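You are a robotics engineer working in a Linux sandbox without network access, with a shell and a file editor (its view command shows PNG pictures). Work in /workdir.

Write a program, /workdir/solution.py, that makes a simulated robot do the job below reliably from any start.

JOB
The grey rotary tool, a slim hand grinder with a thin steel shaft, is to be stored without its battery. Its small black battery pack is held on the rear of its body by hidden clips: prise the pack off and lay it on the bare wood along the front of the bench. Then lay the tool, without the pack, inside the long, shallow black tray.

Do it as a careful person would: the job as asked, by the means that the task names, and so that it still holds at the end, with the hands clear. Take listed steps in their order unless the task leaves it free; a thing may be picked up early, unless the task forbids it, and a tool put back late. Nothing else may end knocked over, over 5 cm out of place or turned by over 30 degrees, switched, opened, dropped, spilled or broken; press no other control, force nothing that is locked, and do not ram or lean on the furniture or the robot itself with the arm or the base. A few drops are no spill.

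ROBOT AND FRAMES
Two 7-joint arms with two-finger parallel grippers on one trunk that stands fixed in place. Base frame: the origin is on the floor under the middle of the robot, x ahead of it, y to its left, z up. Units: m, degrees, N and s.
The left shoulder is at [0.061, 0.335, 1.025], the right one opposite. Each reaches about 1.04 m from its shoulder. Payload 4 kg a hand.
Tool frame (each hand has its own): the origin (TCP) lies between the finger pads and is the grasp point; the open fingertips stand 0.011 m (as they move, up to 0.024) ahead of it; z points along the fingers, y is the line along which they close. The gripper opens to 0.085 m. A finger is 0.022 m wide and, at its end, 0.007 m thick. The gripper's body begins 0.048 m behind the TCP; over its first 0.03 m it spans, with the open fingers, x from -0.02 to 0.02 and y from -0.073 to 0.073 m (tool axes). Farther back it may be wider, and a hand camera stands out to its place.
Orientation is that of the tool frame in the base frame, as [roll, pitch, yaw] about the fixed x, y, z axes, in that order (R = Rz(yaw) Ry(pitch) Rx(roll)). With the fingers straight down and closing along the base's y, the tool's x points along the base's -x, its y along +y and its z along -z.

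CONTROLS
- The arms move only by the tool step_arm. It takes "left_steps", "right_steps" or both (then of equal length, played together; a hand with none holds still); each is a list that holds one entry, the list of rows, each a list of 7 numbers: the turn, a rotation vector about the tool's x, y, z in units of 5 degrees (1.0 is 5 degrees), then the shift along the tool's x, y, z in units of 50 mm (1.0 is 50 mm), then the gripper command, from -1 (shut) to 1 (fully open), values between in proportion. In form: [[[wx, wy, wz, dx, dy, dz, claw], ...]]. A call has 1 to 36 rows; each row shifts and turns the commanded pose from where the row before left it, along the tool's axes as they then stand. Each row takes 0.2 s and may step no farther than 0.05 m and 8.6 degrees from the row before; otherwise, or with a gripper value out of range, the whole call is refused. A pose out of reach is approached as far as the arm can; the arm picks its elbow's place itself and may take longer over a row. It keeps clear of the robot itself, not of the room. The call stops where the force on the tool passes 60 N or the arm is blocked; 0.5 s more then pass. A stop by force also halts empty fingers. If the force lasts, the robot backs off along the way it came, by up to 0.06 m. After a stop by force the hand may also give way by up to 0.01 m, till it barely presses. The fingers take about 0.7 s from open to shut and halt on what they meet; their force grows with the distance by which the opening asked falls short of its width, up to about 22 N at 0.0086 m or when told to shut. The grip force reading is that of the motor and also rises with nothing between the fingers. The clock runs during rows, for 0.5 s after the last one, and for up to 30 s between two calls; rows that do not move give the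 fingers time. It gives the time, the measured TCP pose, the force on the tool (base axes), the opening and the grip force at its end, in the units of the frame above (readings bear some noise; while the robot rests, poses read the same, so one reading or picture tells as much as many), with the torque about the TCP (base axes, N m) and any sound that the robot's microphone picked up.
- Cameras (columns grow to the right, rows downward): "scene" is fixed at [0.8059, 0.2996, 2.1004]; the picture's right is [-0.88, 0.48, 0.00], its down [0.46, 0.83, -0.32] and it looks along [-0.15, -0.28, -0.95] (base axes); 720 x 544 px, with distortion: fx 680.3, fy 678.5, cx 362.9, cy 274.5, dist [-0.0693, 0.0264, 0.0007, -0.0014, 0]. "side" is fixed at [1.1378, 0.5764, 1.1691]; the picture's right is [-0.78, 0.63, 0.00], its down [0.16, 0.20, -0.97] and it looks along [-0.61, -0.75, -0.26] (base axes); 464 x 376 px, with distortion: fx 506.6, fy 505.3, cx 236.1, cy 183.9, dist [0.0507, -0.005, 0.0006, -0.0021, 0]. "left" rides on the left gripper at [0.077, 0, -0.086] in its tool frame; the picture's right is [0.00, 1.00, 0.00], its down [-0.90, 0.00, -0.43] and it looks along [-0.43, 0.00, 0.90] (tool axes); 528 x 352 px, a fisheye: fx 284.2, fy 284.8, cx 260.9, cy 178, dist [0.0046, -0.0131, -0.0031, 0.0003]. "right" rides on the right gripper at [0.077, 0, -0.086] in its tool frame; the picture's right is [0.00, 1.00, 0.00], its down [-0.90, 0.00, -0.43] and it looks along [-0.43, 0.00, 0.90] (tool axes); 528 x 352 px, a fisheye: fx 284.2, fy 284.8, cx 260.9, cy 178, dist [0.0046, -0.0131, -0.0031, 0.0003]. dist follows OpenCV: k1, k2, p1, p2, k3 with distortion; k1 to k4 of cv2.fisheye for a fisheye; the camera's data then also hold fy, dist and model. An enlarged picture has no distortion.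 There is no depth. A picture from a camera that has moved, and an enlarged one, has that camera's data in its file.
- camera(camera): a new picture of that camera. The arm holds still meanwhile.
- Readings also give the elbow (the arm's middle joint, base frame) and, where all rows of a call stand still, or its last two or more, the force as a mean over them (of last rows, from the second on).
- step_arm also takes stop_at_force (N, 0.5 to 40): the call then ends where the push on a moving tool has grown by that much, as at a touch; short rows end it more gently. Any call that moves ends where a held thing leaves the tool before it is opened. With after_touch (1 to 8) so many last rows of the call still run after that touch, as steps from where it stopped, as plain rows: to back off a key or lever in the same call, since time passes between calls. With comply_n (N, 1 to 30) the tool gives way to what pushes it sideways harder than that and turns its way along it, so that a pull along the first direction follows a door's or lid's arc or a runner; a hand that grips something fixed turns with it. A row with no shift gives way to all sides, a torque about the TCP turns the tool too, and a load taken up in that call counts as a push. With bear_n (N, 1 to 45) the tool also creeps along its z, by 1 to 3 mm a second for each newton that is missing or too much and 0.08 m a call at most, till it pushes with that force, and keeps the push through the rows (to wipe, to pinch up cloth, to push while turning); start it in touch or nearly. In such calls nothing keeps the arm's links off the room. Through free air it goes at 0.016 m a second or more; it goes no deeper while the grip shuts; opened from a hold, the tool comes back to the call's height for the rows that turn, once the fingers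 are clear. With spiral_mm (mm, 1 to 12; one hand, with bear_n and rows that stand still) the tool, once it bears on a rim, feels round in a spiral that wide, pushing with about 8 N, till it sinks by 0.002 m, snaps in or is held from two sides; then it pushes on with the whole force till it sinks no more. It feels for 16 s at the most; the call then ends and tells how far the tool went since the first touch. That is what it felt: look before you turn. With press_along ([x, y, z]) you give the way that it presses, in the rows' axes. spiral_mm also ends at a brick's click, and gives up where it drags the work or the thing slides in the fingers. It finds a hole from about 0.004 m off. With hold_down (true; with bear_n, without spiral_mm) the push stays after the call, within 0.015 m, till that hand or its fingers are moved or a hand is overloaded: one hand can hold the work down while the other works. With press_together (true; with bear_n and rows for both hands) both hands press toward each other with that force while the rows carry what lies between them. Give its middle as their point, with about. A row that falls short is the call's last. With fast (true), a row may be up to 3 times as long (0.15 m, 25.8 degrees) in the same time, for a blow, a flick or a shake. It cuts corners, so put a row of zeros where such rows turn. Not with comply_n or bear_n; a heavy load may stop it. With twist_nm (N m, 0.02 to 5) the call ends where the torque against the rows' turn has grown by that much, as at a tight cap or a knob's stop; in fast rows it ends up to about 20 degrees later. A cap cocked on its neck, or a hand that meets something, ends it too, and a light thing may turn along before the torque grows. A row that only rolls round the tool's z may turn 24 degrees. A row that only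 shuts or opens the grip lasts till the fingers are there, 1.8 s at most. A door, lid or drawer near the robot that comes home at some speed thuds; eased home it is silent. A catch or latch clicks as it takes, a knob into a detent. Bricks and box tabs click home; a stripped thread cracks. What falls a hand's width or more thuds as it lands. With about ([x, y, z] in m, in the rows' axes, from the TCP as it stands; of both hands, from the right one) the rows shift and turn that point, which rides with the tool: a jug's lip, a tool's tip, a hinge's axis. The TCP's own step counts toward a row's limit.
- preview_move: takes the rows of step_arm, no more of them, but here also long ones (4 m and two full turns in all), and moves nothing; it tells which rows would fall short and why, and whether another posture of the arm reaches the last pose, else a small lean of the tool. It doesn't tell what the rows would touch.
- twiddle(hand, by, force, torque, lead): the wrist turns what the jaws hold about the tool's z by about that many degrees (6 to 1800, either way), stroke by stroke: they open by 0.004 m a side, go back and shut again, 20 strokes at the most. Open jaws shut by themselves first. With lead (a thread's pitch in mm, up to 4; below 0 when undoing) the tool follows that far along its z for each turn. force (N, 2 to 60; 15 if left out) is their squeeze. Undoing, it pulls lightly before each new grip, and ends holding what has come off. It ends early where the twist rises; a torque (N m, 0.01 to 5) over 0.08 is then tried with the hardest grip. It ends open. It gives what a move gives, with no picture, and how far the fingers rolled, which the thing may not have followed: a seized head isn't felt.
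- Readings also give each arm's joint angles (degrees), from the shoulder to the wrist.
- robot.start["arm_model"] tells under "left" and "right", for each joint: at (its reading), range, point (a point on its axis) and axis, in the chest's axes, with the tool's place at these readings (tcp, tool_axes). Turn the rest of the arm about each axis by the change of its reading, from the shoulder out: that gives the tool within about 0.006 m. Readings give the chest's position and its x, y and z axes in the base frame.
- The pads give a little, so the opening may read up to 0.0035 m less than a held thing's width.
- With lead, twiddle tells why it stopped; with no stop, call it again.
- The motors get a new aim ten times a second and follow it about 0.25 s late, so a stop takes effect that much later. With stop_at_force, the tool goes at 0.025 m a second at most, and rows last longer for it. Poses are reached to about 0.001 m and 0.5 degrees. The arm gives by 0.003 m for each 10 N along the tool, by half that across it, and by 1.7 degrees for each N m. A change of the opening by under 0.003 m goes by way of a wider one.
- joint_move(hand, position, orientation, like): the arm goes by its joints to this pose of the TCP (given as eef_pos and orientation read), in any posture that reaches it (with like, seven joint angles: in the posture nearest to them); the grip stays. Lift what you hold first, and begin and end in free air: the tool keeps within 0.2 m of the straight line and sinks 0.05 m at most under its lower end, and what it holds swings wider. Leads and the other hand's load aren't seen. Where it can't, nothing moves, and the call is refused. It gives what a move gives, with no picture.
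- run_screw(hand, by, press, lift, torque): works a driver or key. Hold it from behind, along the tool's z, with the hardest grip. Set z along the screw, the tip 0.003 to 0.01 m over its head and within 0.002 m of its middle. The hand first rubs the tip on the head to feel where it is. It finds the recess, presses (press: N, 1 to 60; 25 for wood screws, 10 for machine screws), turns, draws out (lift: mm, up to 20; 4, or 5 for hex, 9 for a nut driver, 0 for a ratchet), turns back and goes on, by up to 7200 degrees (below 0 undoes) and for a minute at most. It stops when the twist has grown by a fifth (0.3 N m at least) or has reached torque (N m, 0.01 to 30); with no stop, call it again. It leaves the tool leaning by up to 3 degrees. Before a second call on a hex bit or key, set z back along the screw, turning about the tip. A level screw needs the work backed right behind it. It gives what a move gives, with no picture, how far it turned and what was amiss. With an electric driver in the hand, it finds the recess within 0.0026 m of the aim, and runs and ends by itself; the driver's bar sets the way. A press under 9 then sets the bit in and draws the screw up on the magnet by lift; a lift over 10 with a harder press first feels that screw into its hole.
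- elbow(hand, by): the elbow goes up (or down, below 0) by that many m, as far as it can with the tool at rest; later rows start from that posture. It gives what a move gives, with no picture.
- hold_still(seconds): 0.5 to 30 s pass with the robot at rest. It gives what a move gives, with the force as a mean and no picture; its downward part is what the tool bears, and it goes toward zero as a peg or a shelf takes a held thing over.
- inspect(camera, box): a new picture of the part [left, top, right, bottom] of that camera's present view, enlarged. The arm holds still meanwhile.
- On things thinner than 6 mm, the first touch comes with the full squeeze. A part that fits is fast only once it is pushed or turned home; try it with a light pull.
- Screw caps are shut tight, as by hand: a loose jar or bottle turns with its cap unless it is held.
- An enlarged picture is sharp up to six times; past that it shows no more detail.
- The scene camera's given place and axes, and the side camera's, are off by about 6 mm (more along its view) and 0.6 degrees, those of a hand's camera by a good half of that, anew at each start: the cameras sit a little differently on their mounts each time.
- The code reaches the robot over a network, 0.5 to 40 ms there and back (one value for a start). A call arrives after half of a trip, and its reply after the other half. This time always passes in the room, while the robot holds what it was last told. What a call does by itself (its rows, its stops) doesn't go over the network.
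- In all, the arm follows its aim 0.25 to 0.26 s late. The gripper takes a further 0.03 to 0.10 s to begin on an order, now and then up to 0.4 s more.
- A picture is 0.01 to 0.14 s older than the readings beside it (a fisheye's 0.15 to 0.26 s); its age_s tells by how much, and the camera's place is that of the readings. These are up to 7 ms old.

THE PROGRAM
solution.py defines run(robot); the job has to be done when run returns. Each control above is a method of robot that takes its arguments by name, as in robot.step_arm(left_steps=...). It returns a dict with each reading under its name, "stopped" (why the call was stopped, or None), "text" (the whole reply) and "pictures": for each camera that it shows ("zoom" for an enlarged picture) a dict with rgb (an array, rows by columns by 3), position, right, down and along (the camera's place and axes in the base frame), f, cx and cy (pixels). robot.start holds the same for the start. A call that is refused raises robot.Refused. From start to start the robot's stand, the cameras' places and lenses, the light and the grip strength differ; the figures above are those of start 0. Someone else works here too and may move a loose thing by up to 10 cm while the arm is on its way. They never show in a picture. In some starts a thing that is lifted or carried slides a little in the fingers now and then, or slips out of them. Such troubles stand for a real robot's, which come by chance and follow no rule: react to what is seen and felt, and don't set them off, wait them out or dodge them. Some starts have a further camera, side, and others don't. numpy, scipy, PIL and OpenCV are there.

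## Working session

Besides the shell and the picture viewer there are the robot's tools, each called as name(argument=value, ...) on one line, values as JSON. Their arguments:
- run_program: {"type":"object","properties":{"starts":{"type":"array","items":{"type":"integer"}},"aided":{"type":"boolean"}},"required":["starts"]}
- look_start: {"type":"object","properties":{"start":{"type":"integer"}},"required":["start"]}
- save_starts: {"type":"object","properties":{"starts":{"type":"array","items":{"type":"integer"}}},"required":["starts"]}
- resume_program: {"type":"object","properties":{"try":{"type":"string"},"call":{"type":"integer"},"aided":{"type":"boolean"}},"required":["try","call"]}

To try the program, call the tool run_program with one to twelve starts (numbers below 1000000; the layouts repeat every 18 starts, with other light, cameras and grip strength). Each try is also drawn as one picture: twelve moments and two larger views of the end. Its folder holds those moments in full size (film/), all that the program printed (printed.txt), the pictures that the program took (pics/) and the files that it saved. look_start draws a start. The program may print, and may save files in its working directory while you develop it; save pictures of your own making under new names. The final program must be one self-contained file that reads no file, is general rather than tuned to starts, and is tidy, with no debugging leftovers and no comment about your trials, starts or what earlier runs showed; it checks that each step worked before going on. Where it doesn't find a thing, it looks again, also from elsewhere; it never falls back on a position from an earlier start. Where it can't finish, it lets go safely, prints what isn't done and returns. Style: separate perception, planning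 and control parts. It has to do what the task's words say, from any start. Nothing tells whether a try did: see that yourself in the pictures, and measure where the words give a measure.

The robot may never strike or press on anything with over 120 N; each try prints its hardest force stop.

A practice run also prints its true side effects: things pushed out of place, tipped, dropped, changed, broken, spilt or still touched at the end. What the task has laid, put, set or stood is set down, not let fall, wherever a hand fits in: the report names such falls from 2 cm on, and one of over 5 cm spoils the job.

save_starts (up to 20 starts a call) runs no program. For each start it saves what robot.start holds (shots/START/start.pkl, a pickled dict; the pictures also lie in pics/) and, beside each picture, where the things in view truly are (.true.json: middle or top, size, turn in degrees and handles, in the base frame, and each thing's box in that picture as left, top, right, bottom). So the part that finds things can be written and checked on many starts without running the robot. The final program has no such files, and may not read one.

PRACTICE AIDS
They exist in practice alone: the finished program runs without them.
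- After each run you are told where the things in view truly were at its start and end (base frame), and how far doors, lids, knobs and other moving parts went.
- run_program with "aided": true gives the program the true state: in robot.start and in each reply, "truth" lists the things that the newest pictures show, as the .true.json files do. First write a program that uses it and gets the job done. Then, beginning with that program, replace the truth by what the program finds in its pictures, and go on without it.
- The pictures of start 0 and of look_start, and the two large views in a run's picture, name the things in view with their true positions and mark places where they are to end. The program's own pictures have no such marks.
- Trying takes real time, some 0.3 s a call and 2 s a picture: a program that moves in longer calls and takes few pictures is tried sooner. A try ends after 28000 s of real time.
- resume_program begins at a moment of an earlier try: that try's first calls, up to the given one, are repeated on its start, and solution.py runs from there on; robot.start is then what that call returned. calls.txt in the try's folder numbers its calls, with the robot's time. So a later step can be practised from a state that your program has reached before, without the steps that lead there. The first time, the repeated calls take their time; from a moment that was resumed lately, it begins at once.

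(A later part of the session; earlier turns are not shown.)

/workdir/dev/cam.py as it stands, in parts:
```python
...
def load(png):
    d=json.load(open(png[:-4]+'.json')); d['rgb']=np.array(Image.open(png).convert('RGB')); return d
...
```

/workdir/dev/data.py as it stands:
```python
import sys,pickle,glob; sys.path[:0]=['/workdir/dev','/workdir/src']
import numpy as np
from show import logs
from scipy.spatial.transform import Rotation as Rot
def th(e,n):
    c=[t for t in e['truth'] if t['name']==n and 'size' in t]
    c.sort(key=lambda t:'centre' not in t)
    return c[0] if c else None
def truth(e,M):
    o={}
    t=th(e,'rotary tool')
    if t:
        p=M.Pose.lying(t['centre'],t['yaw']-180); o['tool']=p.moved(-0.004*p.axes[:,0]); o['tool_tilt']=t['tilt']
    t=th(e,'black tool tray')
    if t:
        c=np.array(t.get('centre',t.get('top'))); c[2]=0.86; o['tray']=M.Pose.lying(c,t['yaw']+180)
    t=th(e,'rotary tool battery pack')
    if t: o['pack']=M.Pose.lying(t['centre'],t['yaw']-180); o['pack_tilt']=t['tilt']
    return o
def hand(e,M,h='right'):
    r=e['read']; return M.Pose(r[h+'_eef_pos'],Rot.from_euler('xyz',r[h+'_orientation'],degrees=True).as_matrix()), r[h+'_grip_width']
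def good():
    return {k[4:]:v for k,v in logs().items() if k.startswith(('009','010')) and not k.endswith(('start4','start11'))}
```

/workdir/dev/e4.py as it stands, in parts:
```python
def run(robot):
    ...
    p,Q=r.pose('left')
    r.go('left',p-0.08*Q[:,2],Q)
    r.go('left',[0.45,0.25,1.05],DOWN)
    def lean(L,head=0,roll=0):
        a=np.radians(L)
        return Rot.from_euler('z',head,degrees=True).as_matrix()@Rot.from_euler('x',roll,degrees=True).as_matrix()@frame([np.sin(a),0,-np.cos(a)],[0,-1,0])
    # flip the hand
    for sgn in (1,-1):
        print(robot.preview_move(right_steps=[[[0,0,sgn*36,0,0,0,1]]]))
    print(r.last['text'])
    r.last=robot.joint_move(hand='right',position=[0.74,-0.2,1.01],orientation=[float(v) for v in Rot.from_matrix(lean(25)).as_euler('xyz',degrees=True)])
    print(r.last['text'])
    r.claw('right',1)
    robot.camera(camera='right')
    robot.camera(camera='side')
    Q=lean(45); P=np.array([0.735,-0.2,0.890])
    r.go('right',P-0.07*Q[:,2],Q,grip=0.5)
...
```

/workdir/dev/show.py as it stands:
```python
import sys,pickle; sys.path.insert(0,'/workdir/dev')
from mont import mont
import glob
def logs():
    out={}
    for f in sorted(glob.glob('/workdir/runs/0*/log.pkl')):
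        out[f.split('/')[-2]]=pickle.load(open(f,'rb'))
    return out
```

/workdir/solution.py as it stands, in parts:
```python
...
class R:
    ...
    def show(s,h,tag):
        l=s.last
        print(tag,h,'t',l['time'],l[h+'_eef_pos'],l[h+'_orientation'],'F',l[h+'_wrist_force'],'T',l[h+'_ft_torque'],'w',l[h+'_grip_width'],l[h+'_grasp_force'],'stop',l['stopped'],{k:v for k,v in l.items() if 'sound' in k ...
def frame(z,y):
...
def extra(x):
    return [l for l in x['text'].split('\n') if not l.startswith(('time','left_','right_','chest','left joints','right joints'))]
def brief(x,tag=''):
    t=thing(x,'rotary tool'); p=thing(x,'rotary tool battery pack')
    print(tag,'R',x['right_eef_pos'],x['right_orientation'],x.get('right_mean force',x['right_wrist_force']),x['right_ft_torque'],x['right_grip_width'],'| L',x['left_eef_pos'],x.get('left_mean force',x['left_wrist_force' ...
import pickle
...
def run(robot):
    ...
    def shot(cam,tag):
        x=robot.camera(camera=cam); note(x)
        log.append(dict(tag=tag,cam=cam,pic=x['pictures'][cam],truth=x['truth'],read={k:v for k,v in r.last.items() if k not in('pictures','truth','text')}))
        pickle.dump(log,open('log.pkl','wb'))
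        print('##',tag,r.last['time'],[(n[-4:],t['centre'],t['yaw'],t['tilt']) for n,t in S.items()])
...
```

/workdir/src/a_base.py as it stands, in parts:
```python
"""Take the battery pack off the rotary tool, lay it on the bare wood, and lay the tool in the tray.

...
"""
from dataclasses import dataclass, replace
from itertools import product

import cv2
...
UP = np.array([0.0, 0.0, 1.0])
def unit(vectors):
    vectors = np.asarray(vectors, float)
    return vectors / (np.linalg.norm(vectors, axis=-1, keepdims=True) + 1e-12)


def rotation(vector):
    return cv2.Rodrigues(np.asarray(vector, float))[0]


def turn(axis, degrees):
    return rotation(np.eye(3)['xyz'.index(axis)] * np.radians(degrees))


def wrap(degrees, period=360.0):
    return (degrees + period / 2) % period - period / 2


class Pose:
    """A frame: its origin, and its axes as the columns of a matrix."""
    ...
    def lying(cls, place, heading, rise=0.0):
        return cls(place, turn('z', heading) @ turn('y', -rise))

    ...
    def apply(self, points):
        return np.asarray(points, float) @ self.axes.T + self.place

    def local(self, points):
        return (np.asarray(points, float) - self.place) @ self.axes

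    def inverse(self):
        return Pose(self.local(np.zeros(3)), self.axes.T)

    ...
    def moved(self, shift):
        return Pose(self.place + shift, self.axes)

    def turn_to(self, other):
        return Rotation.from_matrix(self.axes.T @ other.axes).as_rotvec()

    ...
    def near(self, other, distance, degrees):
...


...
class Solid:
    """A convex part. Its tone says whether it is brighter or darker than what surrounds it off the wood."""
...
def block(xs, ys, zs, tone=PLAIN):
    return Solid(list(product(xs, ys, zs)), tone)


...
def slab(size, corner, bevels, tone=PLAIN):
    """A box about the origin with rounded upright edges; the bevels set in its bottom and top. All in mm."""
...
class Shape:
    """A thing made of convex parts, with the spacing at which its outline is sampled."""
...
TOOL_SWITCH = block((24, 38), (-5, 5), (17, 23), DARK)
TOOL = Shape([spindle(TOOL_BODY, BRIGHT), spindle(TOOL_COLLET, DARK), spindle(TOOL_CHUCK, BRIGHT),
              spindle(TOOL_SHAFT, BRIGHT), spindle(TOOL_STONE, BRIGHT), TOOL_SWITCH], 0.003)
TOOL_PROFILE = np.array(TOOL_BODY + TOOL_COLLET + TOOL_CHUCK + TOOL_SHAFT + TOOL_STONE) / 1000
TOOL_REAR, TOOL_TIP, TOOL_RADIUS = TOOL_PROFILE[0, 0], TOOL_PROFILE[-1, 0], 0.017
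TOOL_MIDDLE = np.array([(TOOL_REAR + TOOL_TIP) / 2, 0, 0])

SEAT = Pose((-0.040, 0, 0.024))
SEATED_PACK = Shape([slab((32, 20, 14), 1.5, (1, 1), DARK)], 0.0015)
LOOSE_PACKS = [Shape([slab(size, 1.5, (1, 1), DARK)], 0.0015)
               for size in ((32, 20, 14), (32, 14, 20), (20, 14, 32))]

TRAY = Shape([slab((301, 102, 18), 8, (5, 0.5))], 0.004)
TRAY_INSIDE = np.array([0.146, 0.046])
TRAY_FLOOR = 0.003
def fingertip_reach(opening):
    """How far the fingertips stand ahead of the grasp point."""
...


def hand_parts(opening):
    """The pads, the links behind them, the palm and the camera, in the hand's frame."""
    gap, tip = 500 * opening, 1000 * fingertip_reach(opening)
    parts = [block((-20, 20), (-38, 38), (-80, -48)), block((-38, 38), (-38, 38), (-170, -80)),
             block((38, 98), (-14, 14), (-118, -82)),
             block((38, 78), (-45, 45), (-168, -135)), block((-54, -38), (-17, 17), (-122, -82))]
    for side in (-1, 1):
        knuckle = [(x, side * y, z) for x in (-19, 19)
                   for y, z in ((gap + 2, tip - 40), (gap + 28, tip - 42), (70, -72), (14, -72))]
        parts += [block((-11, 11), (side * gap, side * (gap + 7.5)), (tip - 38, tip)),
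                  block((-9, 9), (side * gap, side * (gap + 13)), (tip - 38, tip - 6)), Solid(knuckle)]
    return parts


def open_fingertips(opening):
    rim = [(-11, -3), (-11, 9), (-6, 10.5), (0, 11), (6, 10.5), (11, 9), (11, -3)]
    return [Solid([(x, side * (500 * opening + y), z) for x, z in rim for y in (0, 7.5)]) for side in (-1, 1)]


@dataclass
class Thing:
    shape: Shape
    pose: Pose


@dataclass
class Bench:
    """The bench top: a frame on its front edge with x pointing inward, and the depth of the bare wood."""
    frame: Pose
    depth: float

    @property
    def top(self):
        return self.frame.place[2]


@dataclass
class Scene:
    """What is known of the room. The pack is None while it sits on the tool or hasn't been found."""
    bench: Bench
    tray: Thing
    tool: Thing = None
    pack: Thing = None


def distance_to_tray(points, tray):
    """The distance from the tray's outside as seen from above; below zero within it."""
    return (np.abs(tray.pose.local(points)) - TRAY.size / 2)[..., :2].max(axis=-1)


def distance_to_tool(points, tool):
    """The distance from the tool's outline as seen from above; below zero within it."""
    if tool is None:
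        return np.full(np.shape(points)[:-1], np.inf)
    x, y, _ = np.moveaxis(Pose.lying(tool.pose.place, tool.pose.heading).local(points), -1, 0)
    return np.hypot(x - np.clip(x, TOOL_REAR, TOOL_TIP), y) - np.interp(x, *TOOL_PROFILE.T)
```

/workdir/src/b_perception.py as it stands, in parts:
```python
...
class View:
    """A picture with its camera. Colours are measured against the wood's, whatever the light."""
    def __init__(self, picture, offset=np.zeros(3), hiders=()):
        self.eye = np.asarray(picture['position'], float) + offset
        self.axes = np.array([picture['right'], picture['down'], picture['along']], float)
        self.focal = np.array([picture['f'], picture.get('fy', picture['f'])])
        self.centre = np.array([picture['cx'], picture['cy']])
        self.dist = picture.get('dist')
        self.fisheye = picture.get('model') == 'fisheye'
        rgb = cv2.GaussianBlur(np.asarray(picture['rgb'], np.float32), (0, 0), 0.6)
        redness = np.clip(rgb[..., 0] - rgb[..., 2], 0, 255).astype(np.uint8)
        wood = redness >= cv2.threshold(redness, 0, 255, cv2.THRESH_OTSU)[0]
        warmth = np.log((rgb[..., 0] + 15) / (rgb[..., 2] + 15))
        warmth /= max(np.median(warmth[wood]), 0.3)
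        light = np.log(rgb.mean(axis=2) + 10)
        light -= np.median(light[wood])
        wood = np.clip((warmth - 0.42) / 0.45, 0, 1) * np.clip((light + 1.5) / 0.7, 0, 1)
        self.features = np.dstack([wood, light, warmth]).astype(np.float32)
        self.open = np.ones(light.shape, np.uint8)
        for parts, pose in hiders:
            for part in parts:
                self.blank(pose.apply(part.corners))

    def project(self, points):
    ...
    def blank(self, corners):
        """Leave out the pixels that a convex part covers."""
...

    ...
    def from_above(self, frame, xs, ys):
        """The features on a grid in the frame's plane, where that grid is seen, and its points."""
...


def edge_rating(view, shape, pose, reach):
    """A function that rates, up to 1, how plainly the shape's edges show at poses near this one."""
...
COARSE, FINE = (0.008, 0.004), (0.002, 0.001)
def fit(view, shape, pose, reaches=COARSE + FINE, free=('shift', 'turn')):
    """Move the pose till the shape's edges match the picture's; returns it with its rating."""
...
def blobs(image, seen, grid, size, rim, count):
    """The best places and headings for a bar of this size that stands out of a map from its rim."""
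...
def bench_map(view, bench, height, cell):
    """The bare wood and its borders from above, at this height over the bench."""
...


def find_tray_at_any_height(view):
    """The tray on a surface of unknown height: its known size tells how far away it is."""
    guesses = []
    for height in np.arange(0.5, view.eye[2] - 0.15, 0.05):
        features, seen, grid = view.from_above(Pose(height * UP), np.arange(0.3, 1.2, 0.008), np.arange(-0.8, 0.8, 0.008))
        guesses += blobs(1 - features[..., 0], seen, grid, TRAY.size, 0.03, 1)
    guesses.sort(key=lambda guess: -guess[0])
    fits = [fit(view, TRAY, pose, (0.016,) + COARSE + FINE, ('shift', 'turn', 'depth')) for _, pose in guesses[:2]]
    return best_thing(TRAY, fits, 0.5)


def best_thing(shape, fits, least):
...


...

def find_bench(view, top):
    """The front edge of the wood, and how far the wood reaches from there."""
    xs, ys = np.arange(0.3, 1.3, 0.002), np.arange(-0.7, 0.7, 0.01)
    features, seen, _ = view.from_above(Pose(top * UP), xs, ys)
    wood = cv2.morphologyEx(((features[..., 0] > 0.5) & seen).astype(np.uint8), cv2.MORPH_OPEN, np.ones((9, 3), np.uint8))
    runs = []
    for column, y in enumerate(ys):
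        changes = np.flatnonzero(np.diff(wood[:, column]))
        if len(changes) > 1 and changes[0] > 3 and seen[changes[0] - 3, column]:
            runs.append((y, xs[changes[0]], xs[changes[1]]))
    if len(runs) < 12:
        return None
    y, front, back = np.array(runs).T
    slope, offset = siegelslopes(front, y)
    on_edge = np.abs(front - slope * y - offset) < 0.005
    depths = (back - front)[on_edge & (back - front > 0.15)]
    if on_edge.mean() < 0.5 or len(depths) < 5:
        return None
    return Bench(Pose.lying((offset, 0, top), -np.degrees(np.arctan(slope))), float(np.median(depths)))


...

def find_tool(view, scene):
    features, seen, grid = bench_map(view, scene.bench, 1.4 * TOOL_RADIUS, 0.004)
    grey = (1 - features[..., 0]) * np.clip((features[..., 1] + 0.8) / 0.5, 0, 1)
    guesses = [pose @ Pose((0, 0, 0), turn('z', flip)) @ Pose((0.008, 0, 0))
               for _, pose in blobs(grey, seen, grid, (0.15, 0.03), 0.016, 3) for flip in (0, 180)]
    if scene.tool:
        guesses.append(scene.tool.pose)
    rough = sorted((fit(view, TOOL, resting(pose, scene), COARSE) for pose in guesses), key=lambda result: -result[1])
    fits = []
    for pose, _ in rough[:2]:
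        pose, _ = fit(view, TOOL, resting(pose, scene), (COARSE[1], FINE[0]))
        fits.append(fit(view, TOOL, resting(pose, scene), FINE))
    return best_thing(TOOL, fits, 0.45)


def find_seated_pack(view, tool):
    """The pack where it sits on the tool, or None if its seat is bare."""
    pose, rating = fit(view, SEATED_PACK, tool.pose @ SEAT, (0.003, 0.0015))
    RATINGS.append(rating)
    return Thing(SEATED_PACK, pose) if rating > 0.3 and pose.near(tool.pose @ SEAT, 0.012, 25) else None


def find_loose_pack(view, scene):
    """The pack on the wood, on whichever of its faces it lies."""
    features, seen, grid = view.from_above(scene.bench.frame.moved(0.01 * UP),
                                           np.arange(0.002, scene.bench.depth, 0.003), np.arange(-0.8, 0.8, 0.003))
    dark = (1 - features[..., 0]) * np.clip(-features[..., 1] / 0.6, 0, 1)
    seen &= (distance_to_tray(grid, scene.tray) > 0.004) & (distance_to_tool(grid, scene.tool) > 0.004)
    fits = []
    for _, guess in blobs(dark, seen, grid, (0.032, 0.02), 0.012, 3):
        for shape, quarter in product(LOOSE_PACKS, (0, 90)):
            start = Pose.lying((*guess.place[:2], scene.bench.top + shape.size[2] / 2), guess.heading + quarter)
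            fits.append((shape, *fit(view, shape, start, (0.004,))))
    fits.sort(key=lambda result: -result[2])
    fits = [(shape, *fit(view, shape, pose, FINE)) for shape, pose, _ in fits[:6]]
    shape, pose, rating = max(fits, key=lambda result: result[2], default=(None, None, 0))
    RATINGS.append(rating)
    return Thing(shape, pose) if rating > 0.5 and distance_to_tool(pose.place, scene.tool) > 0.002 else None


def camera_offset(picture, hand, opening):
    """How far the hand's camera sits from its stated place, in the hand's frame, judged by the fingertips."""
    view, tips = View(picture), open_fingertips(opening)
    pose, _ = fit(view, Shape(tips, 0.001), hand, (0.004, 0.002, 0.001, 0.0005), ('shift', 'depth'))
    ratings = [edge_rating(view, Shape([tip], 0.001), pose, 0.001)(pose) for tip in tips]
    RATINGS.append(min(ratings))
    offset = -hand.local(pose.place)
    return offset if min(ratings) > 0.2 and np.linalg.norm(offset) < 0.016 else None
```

```bash
cd /workdir && python - <<'E'
s=open('src/a_base.py').read()
s=s.replace("slab((301, 102, 18), 8, (5, 0.5))","slab((303, 103.5, 18), 8, (5, 0.5))")
s=s.replace("from dataclasses import dataclass, replace\n","from dataclasses import dataclass\nfrom functools import lru_cache\n")
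i=s.index('def hand_parts'); j=s.index('def open_fingertips')
s=s[:i]+'''@lru_cache(maxsize=None)
def hand_parts(opening_mm):
    """The palm, the body, the camera, the pads and the links behind them, in the hand's frame."""
    gap, tip = opening_mm / 2, 1000 * fingertip_reach(opening_mm / 1000)
    parts = [block((-20, 20), (-38, 38), (-80, -48)), block((-38, 38), (-38, 38), (-170, -80)),
             block((38, 98), (-14, 14), (-118, -82)), block((38, 78), (-45, 45), (-168, -135)),
             block((-54, -38), (-17, 17), (-122, -82))]
    for side in (-1, 1):
        links = [(x, side * y, z) for x in (-19, 19)
                 for y, z in ((gap + 2, tip - 40), (gap + 28, tip - 42), (70, -72), (14, -72))]
        parts += [block((-11, 11), (side * gap, side * (gap + 7.5)), (tip - 38, tip)),
                  block((-9, 9), (side * gap, side * (gap + 13)), (tip - 38, tip - 6)), Solid(links)]
    return parts


'''+s[j:]
i=s.index('@dataclass\nclass Thing'); j=s.index('def distance_to_tray')
s=s[:i]+'''@dataclass
class Thing:
    shape: Shape
    pose: Pose

    @property
    def middle(self):
        return self.pose.apply(TOOL_MIDDLE) if self.shape is TOOL else self.pose.place


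@dataclass
class Bench:
    """The bench top: a frame on its front edge with x pointing inward, and the depth of the bare wood."""
    frame: Pose
    depth: float

    @property
    def top(self):
        return self.frame.place[2]

    def inboard(self, points):
        return self.frame.local(points)[..., 0]

    def along(self, points):
        return self.frame.local(points)[..., 1]


@dataclass
class Scene:
    """What has been seen of the room. Pack is the loose pack; while seated, it sits on the tool instead."""
    bench: Bench
    tray: Thing
    tool: Thing = None
    pack: Thing = None
    seated: bool = True


'''+s[j:]
s=s.replace("TOOL_MIDDLE = np","TOOL_WIDTH = 2 * TOOL_RADIUS\nTOOL_MIDDLE = np")
open('src/a_base.py','w').write(s)

s=open('src/b_perception.py').read()
s=s.replace("""        for parts, pose in hiders:
            for part in parts:
                self.blank(pose.apply(part.corners))
""","""        for parts, pose in hiders:
            for part in parts:
                self.blank(pose.apply(part.corners))
""")
i=s.index('def find_tray_at_any_height')
s=s[:i]+'''def best_thing(fits, least):
    """The best of the fits, each a shape with a pose and a rating, if it is rated highly enough."""
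    shape, pose, rating = max(fits, key=lambda result: result[2], default=(None, None, 0))
    return Thing(shape, pose) if rating > least else None


def find_tray_at_any_height(view):
    """The tray on a surface of unknown height: its known size tells how far away it is."""
    guesses = []
    for height in np.arange(0.5, min(view.eye[2] - 0.15, 1.25), 0.05):
        features, seen, grid = view.from_above(Pose(height * UP), np.arange(0.3, 1.2, 0.008),
                                               np.arange(-0.8, 0.8, 0.008))
        guesses += blobs(1 - features[..., 0], seen, grid, TRAY.size, 0.03, 1)
    guesses.sort(key=lambda guess: -guess[0])
    return best_thing([(TRAY, *fit(view, TRAY, pose, (0.016,) + COARSE + FINE[:1], ('shift', 'turn', 'depth')))
                       for _, pose in guesses[:2]], 0.5)


def find_bench(view, top):
    """The front edge of the wood, and how far the wood reaches from there."""
    xs, ys = np.arange(0.3, 1.3, 0.002), np.arange(-0.7, 0.7, 0.01)
    features, seen, _ = view.from_above(Pose(top * UP), xs, ys)
    wood = ((features[..., 0] > 0.5) & seen).astype(np.uint8)
    wood = cv2.morphologyEx(wood, cv2.MORPH_OPEN, np.ones((9, 3), np.uint8))
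    runs = []
    for column, y in enumerate(ys):
        changes = np.flatnonzero(np.diff(wood[:, column]))
        if len(changes) > 1 and changes[0] > 3 and seen[changes[0] - 3, column]:
            runs.append((y, xs[changes[0]], xs[changes[1]]))
    if len(runs) < 12:
        return None
    y, front, back = np.array(runs).T
    slope, offset = siegelslopes(front, y)
    on_edge = np.abs(front - slope * y - offset) < 0.005
    depths = (back - front)[on_edge & (back - front > 0.15)]
    if on_edge.mean() < 0.5 or len(depths) < 5:
        return None
    return Bench(Pose.lying((offset, 0, top), -np.degrees(np.arctan(slope))), float(np.median(depths)))


def refine_bench(view, bench, top):
    """The bench at its measured height, with the edges of the wood where a close view shows them."""
    frame = bench.frame.moved((top - bench.top) * UP)
    xs = np.arange(-0.05, bench.depth + 0.06, 0.001)
    features, seen, _ = view.from_above(frame, xs, bench.along(view.eye) + np.arange(-0.25, 0.25, 0.004))
    wood = (features[..., 0] > 0.5).astype(int)
    steps = np.diff(wood, axis=0) * (seen[1:] & seen[:-1])

    def edge(expected, sign):
        rows, _ = np.nonzero((sign * steps > 0) & (np.abs(xs[1:] - expected) < 0.045)[:, None])
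        votes = np.convolve(np.bincount(rows, minlength=len(xs)), np.ones(5), 'same')
        return xs[np.argmax(votes)] if votes.max() >= 8 else expected

    front = edge(0.0, 1)
    return Bench(frame.moved(front * frame.axes[:, 0]), edge(front + bench.depth, -1) - front)


def find_tray(view, scene):
    features, seen, grid = bench_map(view, scene.bench, TRAY.size[2] / 2, 0.006)
    known = scene.tray.pose
    guesses = [pose for _, pose in blobs(1 - features[..., 0], seen, grid, TRAY.size, 0.03, 2)]
    guesses.append(known.moved((grid[0, 0, 2] - known.place[2]) * UP))
    fits = [(TRAY, *fit(view, TRAY, pose, COARSE + FINE[:1])) for pose in guesses]
    return best_thing([one for one in fits if 0 < scene.bench.inboard(one[1].place) < scene.bench.depth], 0.45)


def resting(tool, scene):
    """The tool's pose, at this place and heading, when it rests on the wood, the tray's floor or its rim."""
    xs = np.arange(TOOL_REAR, TOOL_TIP, 0.003)
    axis = Pose.lying(tool.place, tool.heading).apply(xs[:, None] * (1, 0, 0))
    beyond = (np.abs(scene.tray.pose.local(axis))[:, :2] - TRAY_INSIDE).max(axis=1)
    ground = np.select([beyond < 0, beyond < 0.006], [TRAY_FLOOR, TRAY.size[2]], 0.0)
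    needed = scene.bench.top + ground + np.interp(xs, *TOOL_PROFILE.T)
    slopes = np.linspace(-0.3, 0.3, 241)
    heights = (needed[None] - slopes[:, None] * xs[None]).max(axis=1)
    lowest = np.argmin(heights)
    return Pose.lying((*tool.place[:2], heights[lowest]), tool.heading, np.degrees(np.arctan(slopes[lowest])))


def tool_guesses(view, scene):
    """The two likeliest rough poses: of grey bars in the picture, either way round, and the last one known."""
    features, seen, grid = bench_map(view, scene.bench, 1.4 * TOOL_RADIUS, 0.004)
    grey = (1 - features[..., 0]) * np.clip((features[..., 1] + 0.8) / 0.5, 0, 1)
    guesses = [pose @ Pose((0, 0, 0), turn('z', about)) @ Pose((0.008, 0, 0))
               for _, pose in blobs(grey, seen, grid, (0.15, 0.03), 0.016, 3) for about in (0, 180)]
    if scene.tool:
        guesses.append(scene.tool.pose)
    rough = sorted((fit(view, TOOL, resting(pose, scene), COARSE) for pose in guesses), key=lambda one: -one[1])
    return [pose for pose, _ in rough[:2]]


def find_tool(view, scene):
    fits = []
    for pose in tool_guesses(view, scene):
        pose, _ = fit(view, TOOL, resting(pose, scene), (COARSE[1], FINE[0]))
        fits.append((TOOL, *fit(view, TOOL, resting(pose, scene), FINE)))
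    return best_thing(fits, 0.47)


def find_tool_at_any_height(view, scene):
    """The tool with its distance taken from its known size, which tells the height of the bench."""
    return best_thing([(TOOL, *fit(view, TOOL, pose, free=('shift', 'turn', 'depth')))
                       for pose in tool_guesses(view, scene)], 0.55)


def find_held_tool(view, expected):
    """The tool in the fingers, where it may have slid or swivelled a little."""
    pose, _ = fit(view, TOOL, expected, COARSE[1:], ('shift',))
    tool = best_thing([(TOOL, *fit(view, TOOL, pose, (0.003,) + FINE, ('shift', 'depth', 'rise')))], 0.45)
    return tool if tool and tool.pose.near(expected, 0.025, 15) else None


def find_seated_pack(view, scene):
    """The pack where it sits on the tool, or None if its seat is bare."""
    seat = scene.tool.pose @ SEAT
    pose, rating = fit(view, SEATED_PACK, seat, (0.003, 0.0015))
    return Thing(SEATED_PACK, pose) if rating > 0.4 and pose.near(seat, 0.012, 25) else None


def find_loose_pack(view, scene):
    """The pack on the wood, on whichever of its faces it lies."""
    features, seen, grid = view.from_above(scene.bench.frame.moved(0.01 * UP),
                                           np.arange(0.002, scene.bench.depth, 0.003), np.arange(-0.8, 0.8, 0.003))
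    dark = (1 - features[..., 0]) * np.clip(-features[..., 1] / 0.6, 0, 1)
    seen &= (distance_to_tray(grid, scene.tray) > 0.015) & (distance_to_tool(grid, scene.tool) > 0.004)
    seen &= unit(view.eye - grid)[..., 2] > 0.55
    rough = []
    for _, guess in blobs(dark, seen, grid, (0.032, 0.02), 0.012, 3):
        for shape, quarter in product(LOOSE_PACKS, (0, 90)):
            start = Pose.lying((*guess.place[:2], scene.bench.top + shape.size[2] / 2), guess.heading + quarter)
            rough.append((shape, *fit(view, shape, start, COARSE[1:])))
    rough.sort(key=lambda one: -one[2])
    fits = [(shape, *fit(view, shape, pose, FINE)) for shape, pose, _ in rough[:6]]
    return best_thing([one for one in fits if distance_to_tool(one[1].place, scene.tool) > 0.002
                       and distance_to_tray(one[1].place, scene.tray) > 0.004], 0.55)


def is_bare_wood(view, place):
    offsets = np.linspace(-0.03, 0.03, 9)
    features, seen, _ = view.from_above(Pose(place), offsets, offsets)
    return seen.all() and features[..., 0].min() > 0.5


def camera_offset(picture, hand, opening):
    """How far the hand's camera sits from its stated place, in the hand's frame, judged by the fingertips."""
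    view, tips = View(picture), open_fingertips(opening)
    pose, _ = fit(view, Shape(tips, 0.001), hand, (0.004, 0.002, 0.001, 0.0005), ('shift', 'depth'))
    plainest = min(edge_rating(view, Shape([tip], 0.001), pose, 0.001)(pose) for tip in tips)
    offset = -hand.local(pose.place)
    return offset if plainest > 0.19 and np.linalg.norm(offset) < 0.016 else None


def tool_margin(scene):
    """How far the tool stays inside the tray's rim, at the point where it comes nearest."""
    ends = scene.tray.pose.local(scene.tool.pose.apply(TOOL_PROFILE[:, :1] * (1, 0, 0)))
    return min((TRAY_INSIDE[0] - np.abs(ends[:, 0])).min(),
               (TRAY_INSIDE[1] - np.abs(ends[:, 1]) - TOOL_PROFILE[:, 1]).min() + 0.008)


def pack_on_wood(scene):
    return (0.02 < scene.bench.inboard(scene.pack.pose.place) < scene.bench.depth - 0.02
            and distance_to_tray(scene.pack.pose.place, scene.tray) > 0.02)


'''
open('src/b_perception.py','w').write(s)
E
cat > src/c_planning.py <<'E'
# ------------------------------------------------------------------------------------------ planning

FULL_OPENING = 0.085
HOVER = 0.055           # height over a grasp at which the hand stops for a last look
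CLUTTER = 0.06          # height allowed for whatever stands behind the bare wood
HOLD_APPROACH = 0.07
HOLD_OPENING = 0.068


def leaning(degrees):
    """The hand pointing down and this far toward +x, with its camera on the +x side."""
    return turn('y', -degrees) @ np.diag([1.0, -1.0, -1.0])


# The holding hand takes the tool's rear from behind, camera down, which leaves room above the pack.
HOLD = Pose((-0.059, 0, 0.004), leaning(70) @ turn('z', 180))


class Arm:
    """What one arm can reach."""

    def __init__(self, name, start):
        model = start['arm_model'][name]
        joints = np.array(model['point'])
        self.name = name
        self.shoulder = np.array(start['chest position']) + joints[1] @ np.array(start['chest axes'])
        self.length = np.linalg.norm(joints[3] - joints[1]) + np.linalg.norm(joints[5] - joints[3])
        self.wrist = np.array([0, 0, -np.linalg.norm(model['tcp'] - joints[5])])
        self.roll_sign = np.sign(np.dot(model['axis'][6], model['tool_axes'][2]))
        self.side = np.sign(self.shoulder[1])

    def stretch(self, pose):
        return np.linalg.norm(pose.apply(self.wrist) - self.shoulder) / self.length

    def reaches(self, *poses):
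        return all(0.45 < self.stretch(pose) < 0.985
                   and pose.axes[:, 2] @ unit((pose.apply(self.wrist) - self.shoulder) * (1, 1, 0)) > -0.2
                   for pose in poses)

    def bearing(self, place):
        return np.degrees(np.arctan2(*(place - self.shoulder)[1::-1]))


@dataclass
class Grasp:
    """The hand's pose in a thing's frame, the thing's width there, and the opening to come in with."""
    arm: Arm
    grip: Pose
    width: float
    opening: float


def skyline(points, scene, margin, skip=None):
    """The height of whatever lies under these points or within the margin, apart from the thing to skip."""
    inboard, rim = scene.bench.inboard(points), distance_to_tray(points, scene.tray)
    height = scene.bench.top + np.select(
        [inboard > scene.bench.depth + 0.025, rim < -0.006 - margin, rim < margin, inboard > -margin],
        [CLUTTER, TRAY_FLOOR, TRAY.size[2], 0.0], -1.0)
    boxes = [] if scene.seated or scene.pack is None else [scene.pack]
    if scene.tool and scene.tool is not skip:
        x = np.clip(scene.tool.pose.local(points)[..., 0], TOOL_REAR, TOOL_TIP)
        back = scene.tool.pose.place[2] + x * scene.tool.pose.axes[2, 0] + np.interp(x, *TOOL_PROFILE.T)
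        back += 0.006 * (np.abs(x - TOOL_SWITCH.corners[:, 0].mean()) < 0.007 + margin)
        height = np.where(distance_to_tool(points, scene.tool) < margin, np.maximum(height, back), height)
    if scene.tool and scene.seated:
        boxes.append(Thing(SEATED_PACK, scene.tool.pose @ SEAT))
    for box in boxes:
        if box is not skip:
            over = (np.abs(box.pose.local(points)) - box.shape.size / 2)[..., :2].max(axis=-1) < margin
            height = np.where(over, np.maximum(height, box.pose.place[2] + box.shape.size[2] / 2), height)
    return height


@lru_cache(maxsize=None)
def hand_points(opening_mm):
    shares = np.array([0, 0.2, 0.4])[:, None, None, None]
    return np.vstack([(part.corners[:, None] * (1 - shares) + part.corners[None] * shares).reshape(-1, 3)
                      for part in hand_parts(opening_mm)])


def clearance(pose, opening, scene, margin=0.002, skip=None):
    """How far the hand stays above everything on the bench."""
    points = pose.apply(hand_points(round(1000 * opening)))
    return (points[:, 2] - skyline(points, scene, margin, skip)).min()


def has_room(arm, pose, width, opening, scene, thing):
    """Whether the hand can get to this pose from above, and open and shut there on the thing."""
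    return (arm.reaches(pose, pose.moved(0.03 * UP))
            and all(clearance(pose, gap, scene, skip=thing) > 0.0015 for gap in np.linspace(opening, width, 3)))


def grip_at(lean, depth, width):
    """The leaning hand with its pads about the origin, their lowest corner this far below it."""
    sine, cosine = np.sin(np.radians(lean)), np.cos(np.radians(lean))
    return Pose((-0.012 * sine, 0, fingertip_reach(width) * cosine + 0.011 * sine - depth), leaning(lean))


def viewpoint(arm, place, heading, distance=0.26):
    """A pose from which the hand's camera looks at this place, from as nearly above as the arm allows."""
    bearing = arm.bearing(place)
    headings = [(abs(wrap(heading - bearing)) / 20, heading), (12, bearing)]
    options = sorted((tilt + cost, tilt, toward) for cost, toward in headings for tilt in (0, 10, 20, 30, 40))
    for _, tilt, toward in options:
        axes = turn('z', toward) @ leaning(25.5 + tilt)
        eye = place - distance * turn('z', toward) @ leaning(tilt)[:, 2]
        pose = Pose(eye - axes @ (0.077, 0, -0.086), axes)
        if arm.reaches(pose):
            return pose
    return None


def parking(arm):
    return Pose(arm.shoulder + (0.33, 0.06 * arm.side, 0.1), leaning(15))


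def between(start, end, step, degrees):
    count = max(np.linalg.norm(end.place - start.place) / step, np.linalg.norm(start.turn_to(end)) / np.radians(degrees))
    return [start.toward(end, share) for share in np.linspace(0, 1, int(count) + 2)[1:]]


def routes(arm, start, end, wrist_roll, opening, scene):
    """Paths through free air, best first: the hand rolls the way that its last joint has room for."""
    axis = np.cross(start.axes[:, 2], end.axes[:, 2])
    swing = unit(axis) * np.arctan2(np.linalg.norm(axis), start.axes[:, 2] @ end.axes[:, 2])
    twist = Pose((0, 0, 0), (rotation(swing) @ start.axes).T @ end.axes).heading
    twists = sorted((twist, twist - 360 * np.sign(twist)),
                    key=lambda angle: abs(wrist_roll + arm.roll_sign * angle) + abs(angle) / 3)
    for twist, lift in product(twists, (None, 0.0, 0.05, 0.12)):
        ends = [start, end]
        if lift is not None:
            level = max(start.place[2], end.place[2]) + lift
            ends = [pose.moved((level - pose.place[2]) * UP) for pose in ends]
        shift = ends[1].place - ends[0].place
        count = int(max(np.linalg.norm(shift) / 0.04, np.hypot(np.degrees(np.linalg.norm(swing)), twist) / 8)) + 1
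        across = [Pose(ends[0].place + share * shift, rotation(share * swing) @ start.axes @ turn('z', share * twist))
                  for share in np.linspace(0, 1, count + 1)[1:]]
        if scene is not None:
            least = min(0.015, *(clearance(pose, opening, scene, 0.01) for pose in (start, end))) - 0.001
            if any(clearance(pose, opening, scene, 0.01) < least for pose in across):
                continue
        yield across if lift is None else between(start, ends[0], 0.04, 8) + across + between(ends[1], end, 0.04, 8)


def carry_path(scene, thing, end, gap):
    """The thing's poses till it hangs over the end: just above what lies ahead, and short of the clutter."""
    if thing.shape is TOOL:
        xs = np.linspace(TOOL_REAR, TOOL_TIP, 45)
        underside = np.column_stack([xs, 0 * xs, -np.interp(xs, *TOOL_PROFILE.T)])
    else:
        underside = thing.shape.parts[0].corners
    poses, heights = [], []
    for pose in between(thing.pose, end, 0.02, 5):
        overshoot = scene.bench.inboard(pose.apply(underside)).max() - scene.bench.depth - 0.015
        poses.append(pose.moved(-max(overshoot, 0) * scene.bench.frame.axes[:, 0]))
        points = poses[-1].apply(underside)
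        margin = 0.03 if thing.shape is TOOL else 0.015
        heights.append(pose.place[2] + (skyline(points, scene, margin, thing) - points[:, 2]).max() + gap)
    heights = np.maximum.accumulate(heights[::-1])[::-1]
    lifted = thing.pose.moved(max(heights[0] - thing.pose.place[2], gap) * UP)
    return [lifted] + [pose.moved((height - pose.place[2]) * UP) for pose, height in zip(poses, heights)]


def hold_poses(tool):
    """Where the holding hand waits behind the tool, and where it holds it."""
    hold = Pose.lying(tool.place, tool.heading) @ HOLD
    return hold @ Pose((0, 0, -HOLD_APPROACH)), hold


def can_hold(arm, tool, scene):
    wait, hold = hold_poses(tool)
    return (abs(tool.rise) < 1.5 and arm.reaches(wait, hold)
            and all(clearance(pose, HOLD_OPENING, scene, 0.008, scene.tool) > 0.001
                    or clearance(pose, HOLD_OPENING, scene, 0.002, scene.tool) > 0.001 and pose is hold
                    for pose in (wait, hold)))


def plan_prising(arm, pack):
    """The most upright grasp on the seated pack that the arm can make."""
    for lean in (3, 6, 9, 12):
        grip = grip_at(lean, 0.0055, 0.02)
        if arm.reaches((pack @ grip).moved(0.04 * UP)) and arm.stretch(pack @ grip) < 0.955:
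            return Grasp(arm, grip, 0.02, 0.04)
    return None


def work_poses(holder, worker, scene):
    """Where the tool can lie for both hands to work on it, best first: at the edge, turned to keep its tip
    over the wood, with the pack well inboard and clear of the tray."""
    bench, options = scene.bench, []
    axis = np.linspace(TOOL_REAR, TOOL_TIP, 12)[:, None] * (1, 0, 0)
    for along in np.arange(-0.45, 0.45, 0.01):
        pose = bench.frame @ Pose.lying((0.015, along, TOOL_RADIUS), -25 * holder.side) @ Pose((-TOOL_REAR, 0, 0))
        prising = plan_prising(worker, pose @ SEAT)
        if not (prising and holder.reaches(*hold_poses(pose))):
            continue
        if distance_to_tray(pose.apply(axis), scene.tray).min() < 0.1:
            continue
        if not scene.seated and scene.pack and distance_to_tool(scene.pack.pose.place, Thing(TOOL, pose)) < 0.07:
            continue
        strain = max(worker.stretch(pose @ SEAT @ grip_at(8, 0, 0.02)), holder.stretch(pose @ grip_at(45, 0, TOOL_WIDTH)))
        options.append((strain + 0.3 * np.linalg.norm(pose.place - scene.tool.pose.place), pose))
    return [pose for _, pose in sorted(options, key=lambda option: option[0])]


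def tray_poses(scene):
    """The tool's possible poses in the tray, in the tray's frame, each with a cost."""
    floor = TRAY_FLOOR + TOOL_RADIUS - TRAY.size[2] / 2
    return [(2.5 * abs(skew), Pose.lying((0, 0, floor), about + skew) @ Pose(-TOOL_MIDDLE))
            for about in (0, 180) for skew in (0, -5, 5)]


def rolled(tool, degrees):
    """The eight-sided tool turned about its axis, still resting on the same surface."""
    return (tool @ Pose((0, 0, 0), turn('x', degrees))).moved(0.0014 * min(abs(degrees) / 16, 1) * UP)


def plan_transfer(arms, scene, ends):
    """The hand and grasp that best bring the tool to one of the ends, each a cost with a pose.
    Returns the grasp and the tool's pose as it is to be set down."""
    tool, options = scene.tool, []
    rolls = (0, -8, 8, -16, 16) + (() if scene.seated else (-24, 24))
    placings = sorted(((cost + abs(roll) + abs(wrap(end.heading - tool.pose.heading)) / 5, rolled(end, roll))
                       for cost, end in ends for roll in rolls), key=lambda placing: placing[0])
    for arm, about, lean in product(arms, (0, 180), (45, 30, 15)):
        for depth in (0.009, 0.005, 0.001, -0.002):
            grip = Pose((0.002, 0, 0), turn('z', about)) @ grip_at(lean, depth, TOOL_WIDTH)
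            picks = ((roll, opening, Pose((0, 0, 0), turn('x', roll)) @ grip) for roll in rolls for opening in (0.066, 0.05))
            pick = next((pick for pick in picks
                         if has_room(arm, tool.pose @ pick[2], TOOL_WIDTH, pick[1], scene, tool)), None)
            placing = pick and next((placing for placing in placings
                                     if has_room(arm, placing[1] @ grip, TOOL_WIDTH, 0.048, scene, tool)), None)
            if placing:
                cost = placing[0] + 1.5 * abs(pick[0]) + (45 - lean) / 3 + about / 9 - 1500 * depth - 300 * pick[1]
                options.append((cost, Grasp(arm, pick[2], TOOL_WIDTH, pick[1]), placing[1]))
                break
    return min(options, key=lambda option: option[0])[1:] if options else (None, None)


def plan_pack_grasp(arms, scene):
    """The most natural grasp on the loose pack for which the fingers have room."""
    pack, options = scene.pack, []
    depth = min(pack.shape.size[2] / 2 - 0.003, 0.007)
    for arm, quarter, lean, aside, slack in product(arms, (0, 90, 180, 270), (0, 12, 25, 40),
                                                    (0, -0.006, 0.006), (0.02, 0.01)):
        width = pack.shape.size[0 if quarter % 180 else 1]
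        awkward = abs(wrap(pack.pose.heading + quarter - arm.bearing(pack.pose.place)))
        if awkward < 115:
            grip = Pose((0, 0, 0), turn('z', quarter)) @ grip_at(lean, depth, width).moved((aside, 0, 0))
            cost = awkward / 4 + abs(lean - 12) / 2 + 500 * width + 2000 * abs(aside) - 1500 * slack
            options.append((cost, Grasp(arm, grip, width, width + slack)))
    options.sort(key=lambda option: option[0])
    return next((grasp for _, grasp in options
                 if has_room(grasp.arm, pack.pose @ grasp.grip, grasp.width, grasp.opening, scene, pack)), None)


def plan_pack_spot(grasp, pack, scene, view):
    """The pack's pose on bare wood, inboard of the edge and out of the way of the tool and the tray."""
    bench, options = scene.bench, []
    tool_at, pack_at = bench.along(scene.tool.pose.place), bench.along(pack.pose.place)
    away = np.sign(tool_at - bench.along(scene.tray.pose.place))
    for inboard, shift in product(np.arange(0.05, bench.depth - 0.06, 0.01), np.arange(-0.36, 0.36, 0.02)):
        place = bench.frame.apply((inboard, pack_at + shift, 0))
        pose = Pose.lying(place + pack.shape.size[2] / 2 * UP, pack.pose.heading)
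        room = min(distance_to_tool(place, scene.tool), distance_to_tray(place, scene.tray))
        if room > 0.06 and grasp.arm.reaches((pose @ grasp.grip).moved(0.03 * UP)):
            in_the_way = away * (pack_at + shift - tool_at) < 0
            cost = np.linalg.norm(place - pack.pose.place) - 2 * min(room, 0.14) - 2 * min(inboard, 0.1) + in_the_way
            options.append((cost, place, pose))
    options.sort(key=lambda option: option[0])
    return next((pose for _, place, pose in options if is_bare_wood(view, place)), None)


E
cat > src/d_control.py <<'E'
# ------------------------------------------------------------------------------------------- control

class Setback(Exception):
    """A step didn't go as planned."""


def required(value, complaint):
    if value is None:
        raise Setback(complaint)
    return value


class Body:
    """The robot's controls, its latest readings, and its two hands."""

    def __init__(self, robot):
        self.robot, self.readings = robot, robot.start
        self.hands = {name: Hand(self, Arm(name, robot.start)) for name in ('left', 'right')}

    def ask(self, control, **arguments):
        try:
            return getattr(self.robot, control)(**arguments)
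        except self.robot.Refused as refusal:
            raise Setback(f'{control} was refused: {refusal}') from refusal

    def act(self, control, **arguments):
        """Make a move, and check afterwards that each hand still holds what it held."""
        self.readings = self.ask(control, **arguments)
        for hand in self.hands.values():
            if hand.held_width and hand.opening < hand.held_width - 0.004:
                hand.held_width = None
                raise Setback(f'what the {hand.arm.name} hand held has slipped out')
        return self.readings

    def picture(self, camera):
        return self.ask('camera', camera=camera)['pictures'][camera]

    def view(self, picture, offset=np.zeros(3)):
        """The picture without the parts that the hands cover."""
        return View(picture, offset, [(hand_parts(round(1000 * hand.opening)), hand.pose) for hand in self.hands.values()])


class Hand:
    def __init__(self, body, arm):
        self.body, self.arm = body, arm
        self.asked_opening = FULL_OPENING
        self.held_width = None
        self.camera_offset = None

    def reading(self, name):
        return self.body.readings[f'{self.arm.name}_{name}']

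    @property
    def pose(self):
        return Pose(self.reading('eef_pos'), Rotation.from_euler('xyz', self.reading('orientation'), degrees=True).as_matrix())

    @property
    def opening(self):
        return self.reading('grip_width')

    def view(self):
        offset = np.zeros(3) if self.camera_offset is None else self.pose.axes @ self.camera_offset
        return self.body.view(self.body.picture(self.arm.name), offset)

    def calibrate(self):
        self.camera_offset = camera_offset(self.body.picture(self.arm.name), self.pose, self.opening)

    def steps(self, rows):
        """The argument of step_arm for rows of a turn in radians and a shift in metres."""
        claw = float(np.clip(2 * self.asked_opening / FULL_OPENING - 1, -1, 1))
        rows = [[*(np.degrees(row[:3]) / 5).tolist(), *(np.asarray(row[3:]) / 0.05).tolist(), claw] for row in rows]
        return {f'{self.arm.name}_steps': [rows]}

    def rows_through(self, path):
        return [np.r_[before.turn_to(after), before.local(after.place)] for before, after in zip([self.pose] + path, path)]

    def follow(self, path, **options):
        """Go through closely spaced poses. Returns why the robot stopped short, or None."""
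        rows = self.rows_through(path) + [np.zeros(6)]
        for first in range(0, len(rows), 36):
            stopped = self.body.act('step_arm', **self.steps(rows[first:first + 36]), **options)['stopped']
            if stopped:
                return stopped
        return None

    def go_through(self, path):
        stopped = self.follow(path)
        if stopped and 'left the tool' in stopped:
            self.body.act('hold_still', seconds=1.0)
            nearest = int(np.argmin([np.linalg.norm(np.r_[10 * (pose.place - self.pose.place), self.pose.turn_to(pose)])
                                     for pose in path]))
            stopped = self.follow(between(self.pose, path[nearest], 0.02, 5) + path[nearest + 1:])
        if stopped or not self.pose.near(path[-1], 0.008, 3):
            raise Setback(f'the {self.arm.name} hand did not get there: {stopped or "out of reach"}')

    def move(self, *ends, step=0.03, degrees=6):
        """Go in straight lines through the ends."""
        self.go_through([pose for start, end in zip((self.pose,) + ends, ends) for pose in between(start, end, step, degrees)])

    def feel_toward(self, end, force):
        """Go slowly, stopping at a touch. Returns how far short of the end the hand is."""
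        self.follow(between(self.pose, end, 0.02, 4), stop_at_force=force)
        return np.linalg.norm(self.pose.place - end.place)

    def can_follow(self, path):
        stride = len(path) // 30 + 1
        rows = self.rows_through(path[::-1][::stride][::-1])
        return 'fall short' not in self.body.ask('preview_move', **self.steps(rows))['text']

    def travel(self, end, opening, scene):
        """Take the empty hand through free air, changing the arm's posture if no direct route will do."""
        self.asked_opening = opening
        if self.pose.near(end, 0.002, 1) and abs(self.opening - opening) < 0.004:
            return
        for path in routes(self.arm, self.pose, end, self.reading('joint angles')[6], FULL_OPENING, scene):
            if self.can_follow(path):
                return self.go_through(path)
        level = parking(self.arm).place[2]
        self.follow(between(self.pose, self.pose.moved(max(level - self.pose.place[2], 0) * UP), 0.04, 8))
        above = end.moved(max(level - end.place[2], 0) * UP)
        while self.arm.stretch(above) > 0.95:
            above = above.moved(0.01 * unit((self.arm.shoulder - above.place) * (1, 1, 0)))
        self.body.act('joint_move', hand=self.arm.name, position=above.place.tolist(),
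                      orientation=Rotation.from_matrix(above.axes).as_euler('xyz', degrees=True).tolist())
        self.move(end.moved((above.place[2] - end.place[2]) / 2 * UP), end)

    def set_opening(self, opening):
        self.asked_opening, self.held_width = opening, None
        self.body.act('step_arm', **self.steps([np.zeros(6)] * 3))

    def shut_on(self, width):
        self.set_opening(0.0)
        found = self.opening
        if abs(found - width) > 0.005:
            self.set_opening(max(found, width) + 0.015)
            raise Setback(f'the {self.arm.name} hand shut to {found:.3f} m, not on {width:.3f} m')
        self.held_width = found

    def prise(self):
        """Lever what the fingers hold about its front lower edge and lift it, a little at a time, till it is free."""
        start, resting_force = self.pose, self.mean_force([])
        for _ in range(14):
            force = self.mean_force([np.array([0, np.radians(0.5), 0, 0, 0, -0.00125])], about=[0.016, 0, 0.025])
            pull = np.linalg.norm(force - resting_force)
            if 'pop' in self.body.readings['text'] or (self.pose.place[2] > start.place[2] + 0.008 and pull < 2):
                return
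            if pull > 25:
                break
        self.move(start)
        raise Setback('the pack did not come off')

    def mean_force(self, rows, **options):
        readings = self.body.act('step_arm', **self.steps(rows + [np.zeros(6)] * 2), **options)
        return np.array(readings.get(f'{self.arm.name}_mean force', self.reading('wrist_force')))

    def set_down(self, expected, force):
        """Lower what is held till it touches, which has to be at about the expected height."""
        below = expected.moved(-0.008 * UP)
        short = self.feel_toward(below, force)
        if short > 0.022:
            self.move(self.pose.moved(0.01 * UP))
            raise Setback('what was being set down met something too early')

    def release(self):
        """Open, and back away: straight up, or backward if the hand lies nearly level."""
        if self.held_width:
            self.set_opening(self.held_width + 0.015)
        pose = self.pose
        away = -HOLD_APPROACH * pose.axes[:, 2] if pose.axes[2, 2] > -0.45 else HOVER * UP - 0.03 * pose.axes[:, 2] * (1, 1, 0)
        first = pose.moved(away * (1, 1, 1) if pose.axes[2, 2] > -0.45 else 0.03 * UP)
        self.follow(between(pose, first, 0.02, 5) + between(first, pose.moved(away), 0.03, 5))


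E
cat > src/e_job.py <<'E'
# ----------------------------------------------------------------------------------------------- job

class Job:
    def __init__(self, robot):
        self.body = Body(robot)
        self.hands = list(self.body.hands.values())
        self.arms = [hand.arm for hand in self.hands]
        self.scene = None
        self.holder = self.worker = None
        self.pack_last_at = None

    # Looking

    def other(self, hand):
        return self.hands[self.hands[0] is hand]

    def park(self, hand):
        hand.travel(parking(hand.arm), FULL_OPENING, self.scene)

    def bring(self, hand, pose, opening=FULL_OPENING):
        """Take the hand to the pose, after parking the other one if that is idle and in the way."""
        other = self.other(hand)
        place = other.pose.place
        if not other.held_width and (self.scene.bench.inboard(place) > -0.12 or abs(place[1] - pose.place[1]) < 0.27):
            self.park(other)
        hand.travel(pose, opening, self.scene)

    def overhead(self):
        return self.body.view(self.body.picture('scene'))

    def look_at(self, hand, place, heading):
        """A close view of the place, with this hand's camera if the arm reaches, else with the other's."""
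        for hand in (hand, self.other(hand)):
            pose = None if hand.held_width else viewpoint(hand.arm, place, heading)
            if pose:
                self.bring(hand, pose)
                self.calibrate(hand, place)
                return hand.view()
        return None

    def calibrate(self, hand, place):
        """Find the offset of the hand's camera, once, at a pose where its fingertips show against the wood."""
        if hand.camera_offset is not None:
            return
        bench, pose = self.scene.bench, hand.pose
        hand.calibrate()
        for shift in (0.0, 0.1, -0.1, 0.2, -0.2):
            spot = bench.frame.apply((0.6 * bench.depth, bench.along(place) + shift, 0))
            elsewhere = viewpoint(hand.arm, spot, bench.frame.heading)
            if hand.camera_offset is None and elsewhere:
                self.bring(hand, elsewhere)
                hand.calibrate()
        if hand.camera_offset is None:
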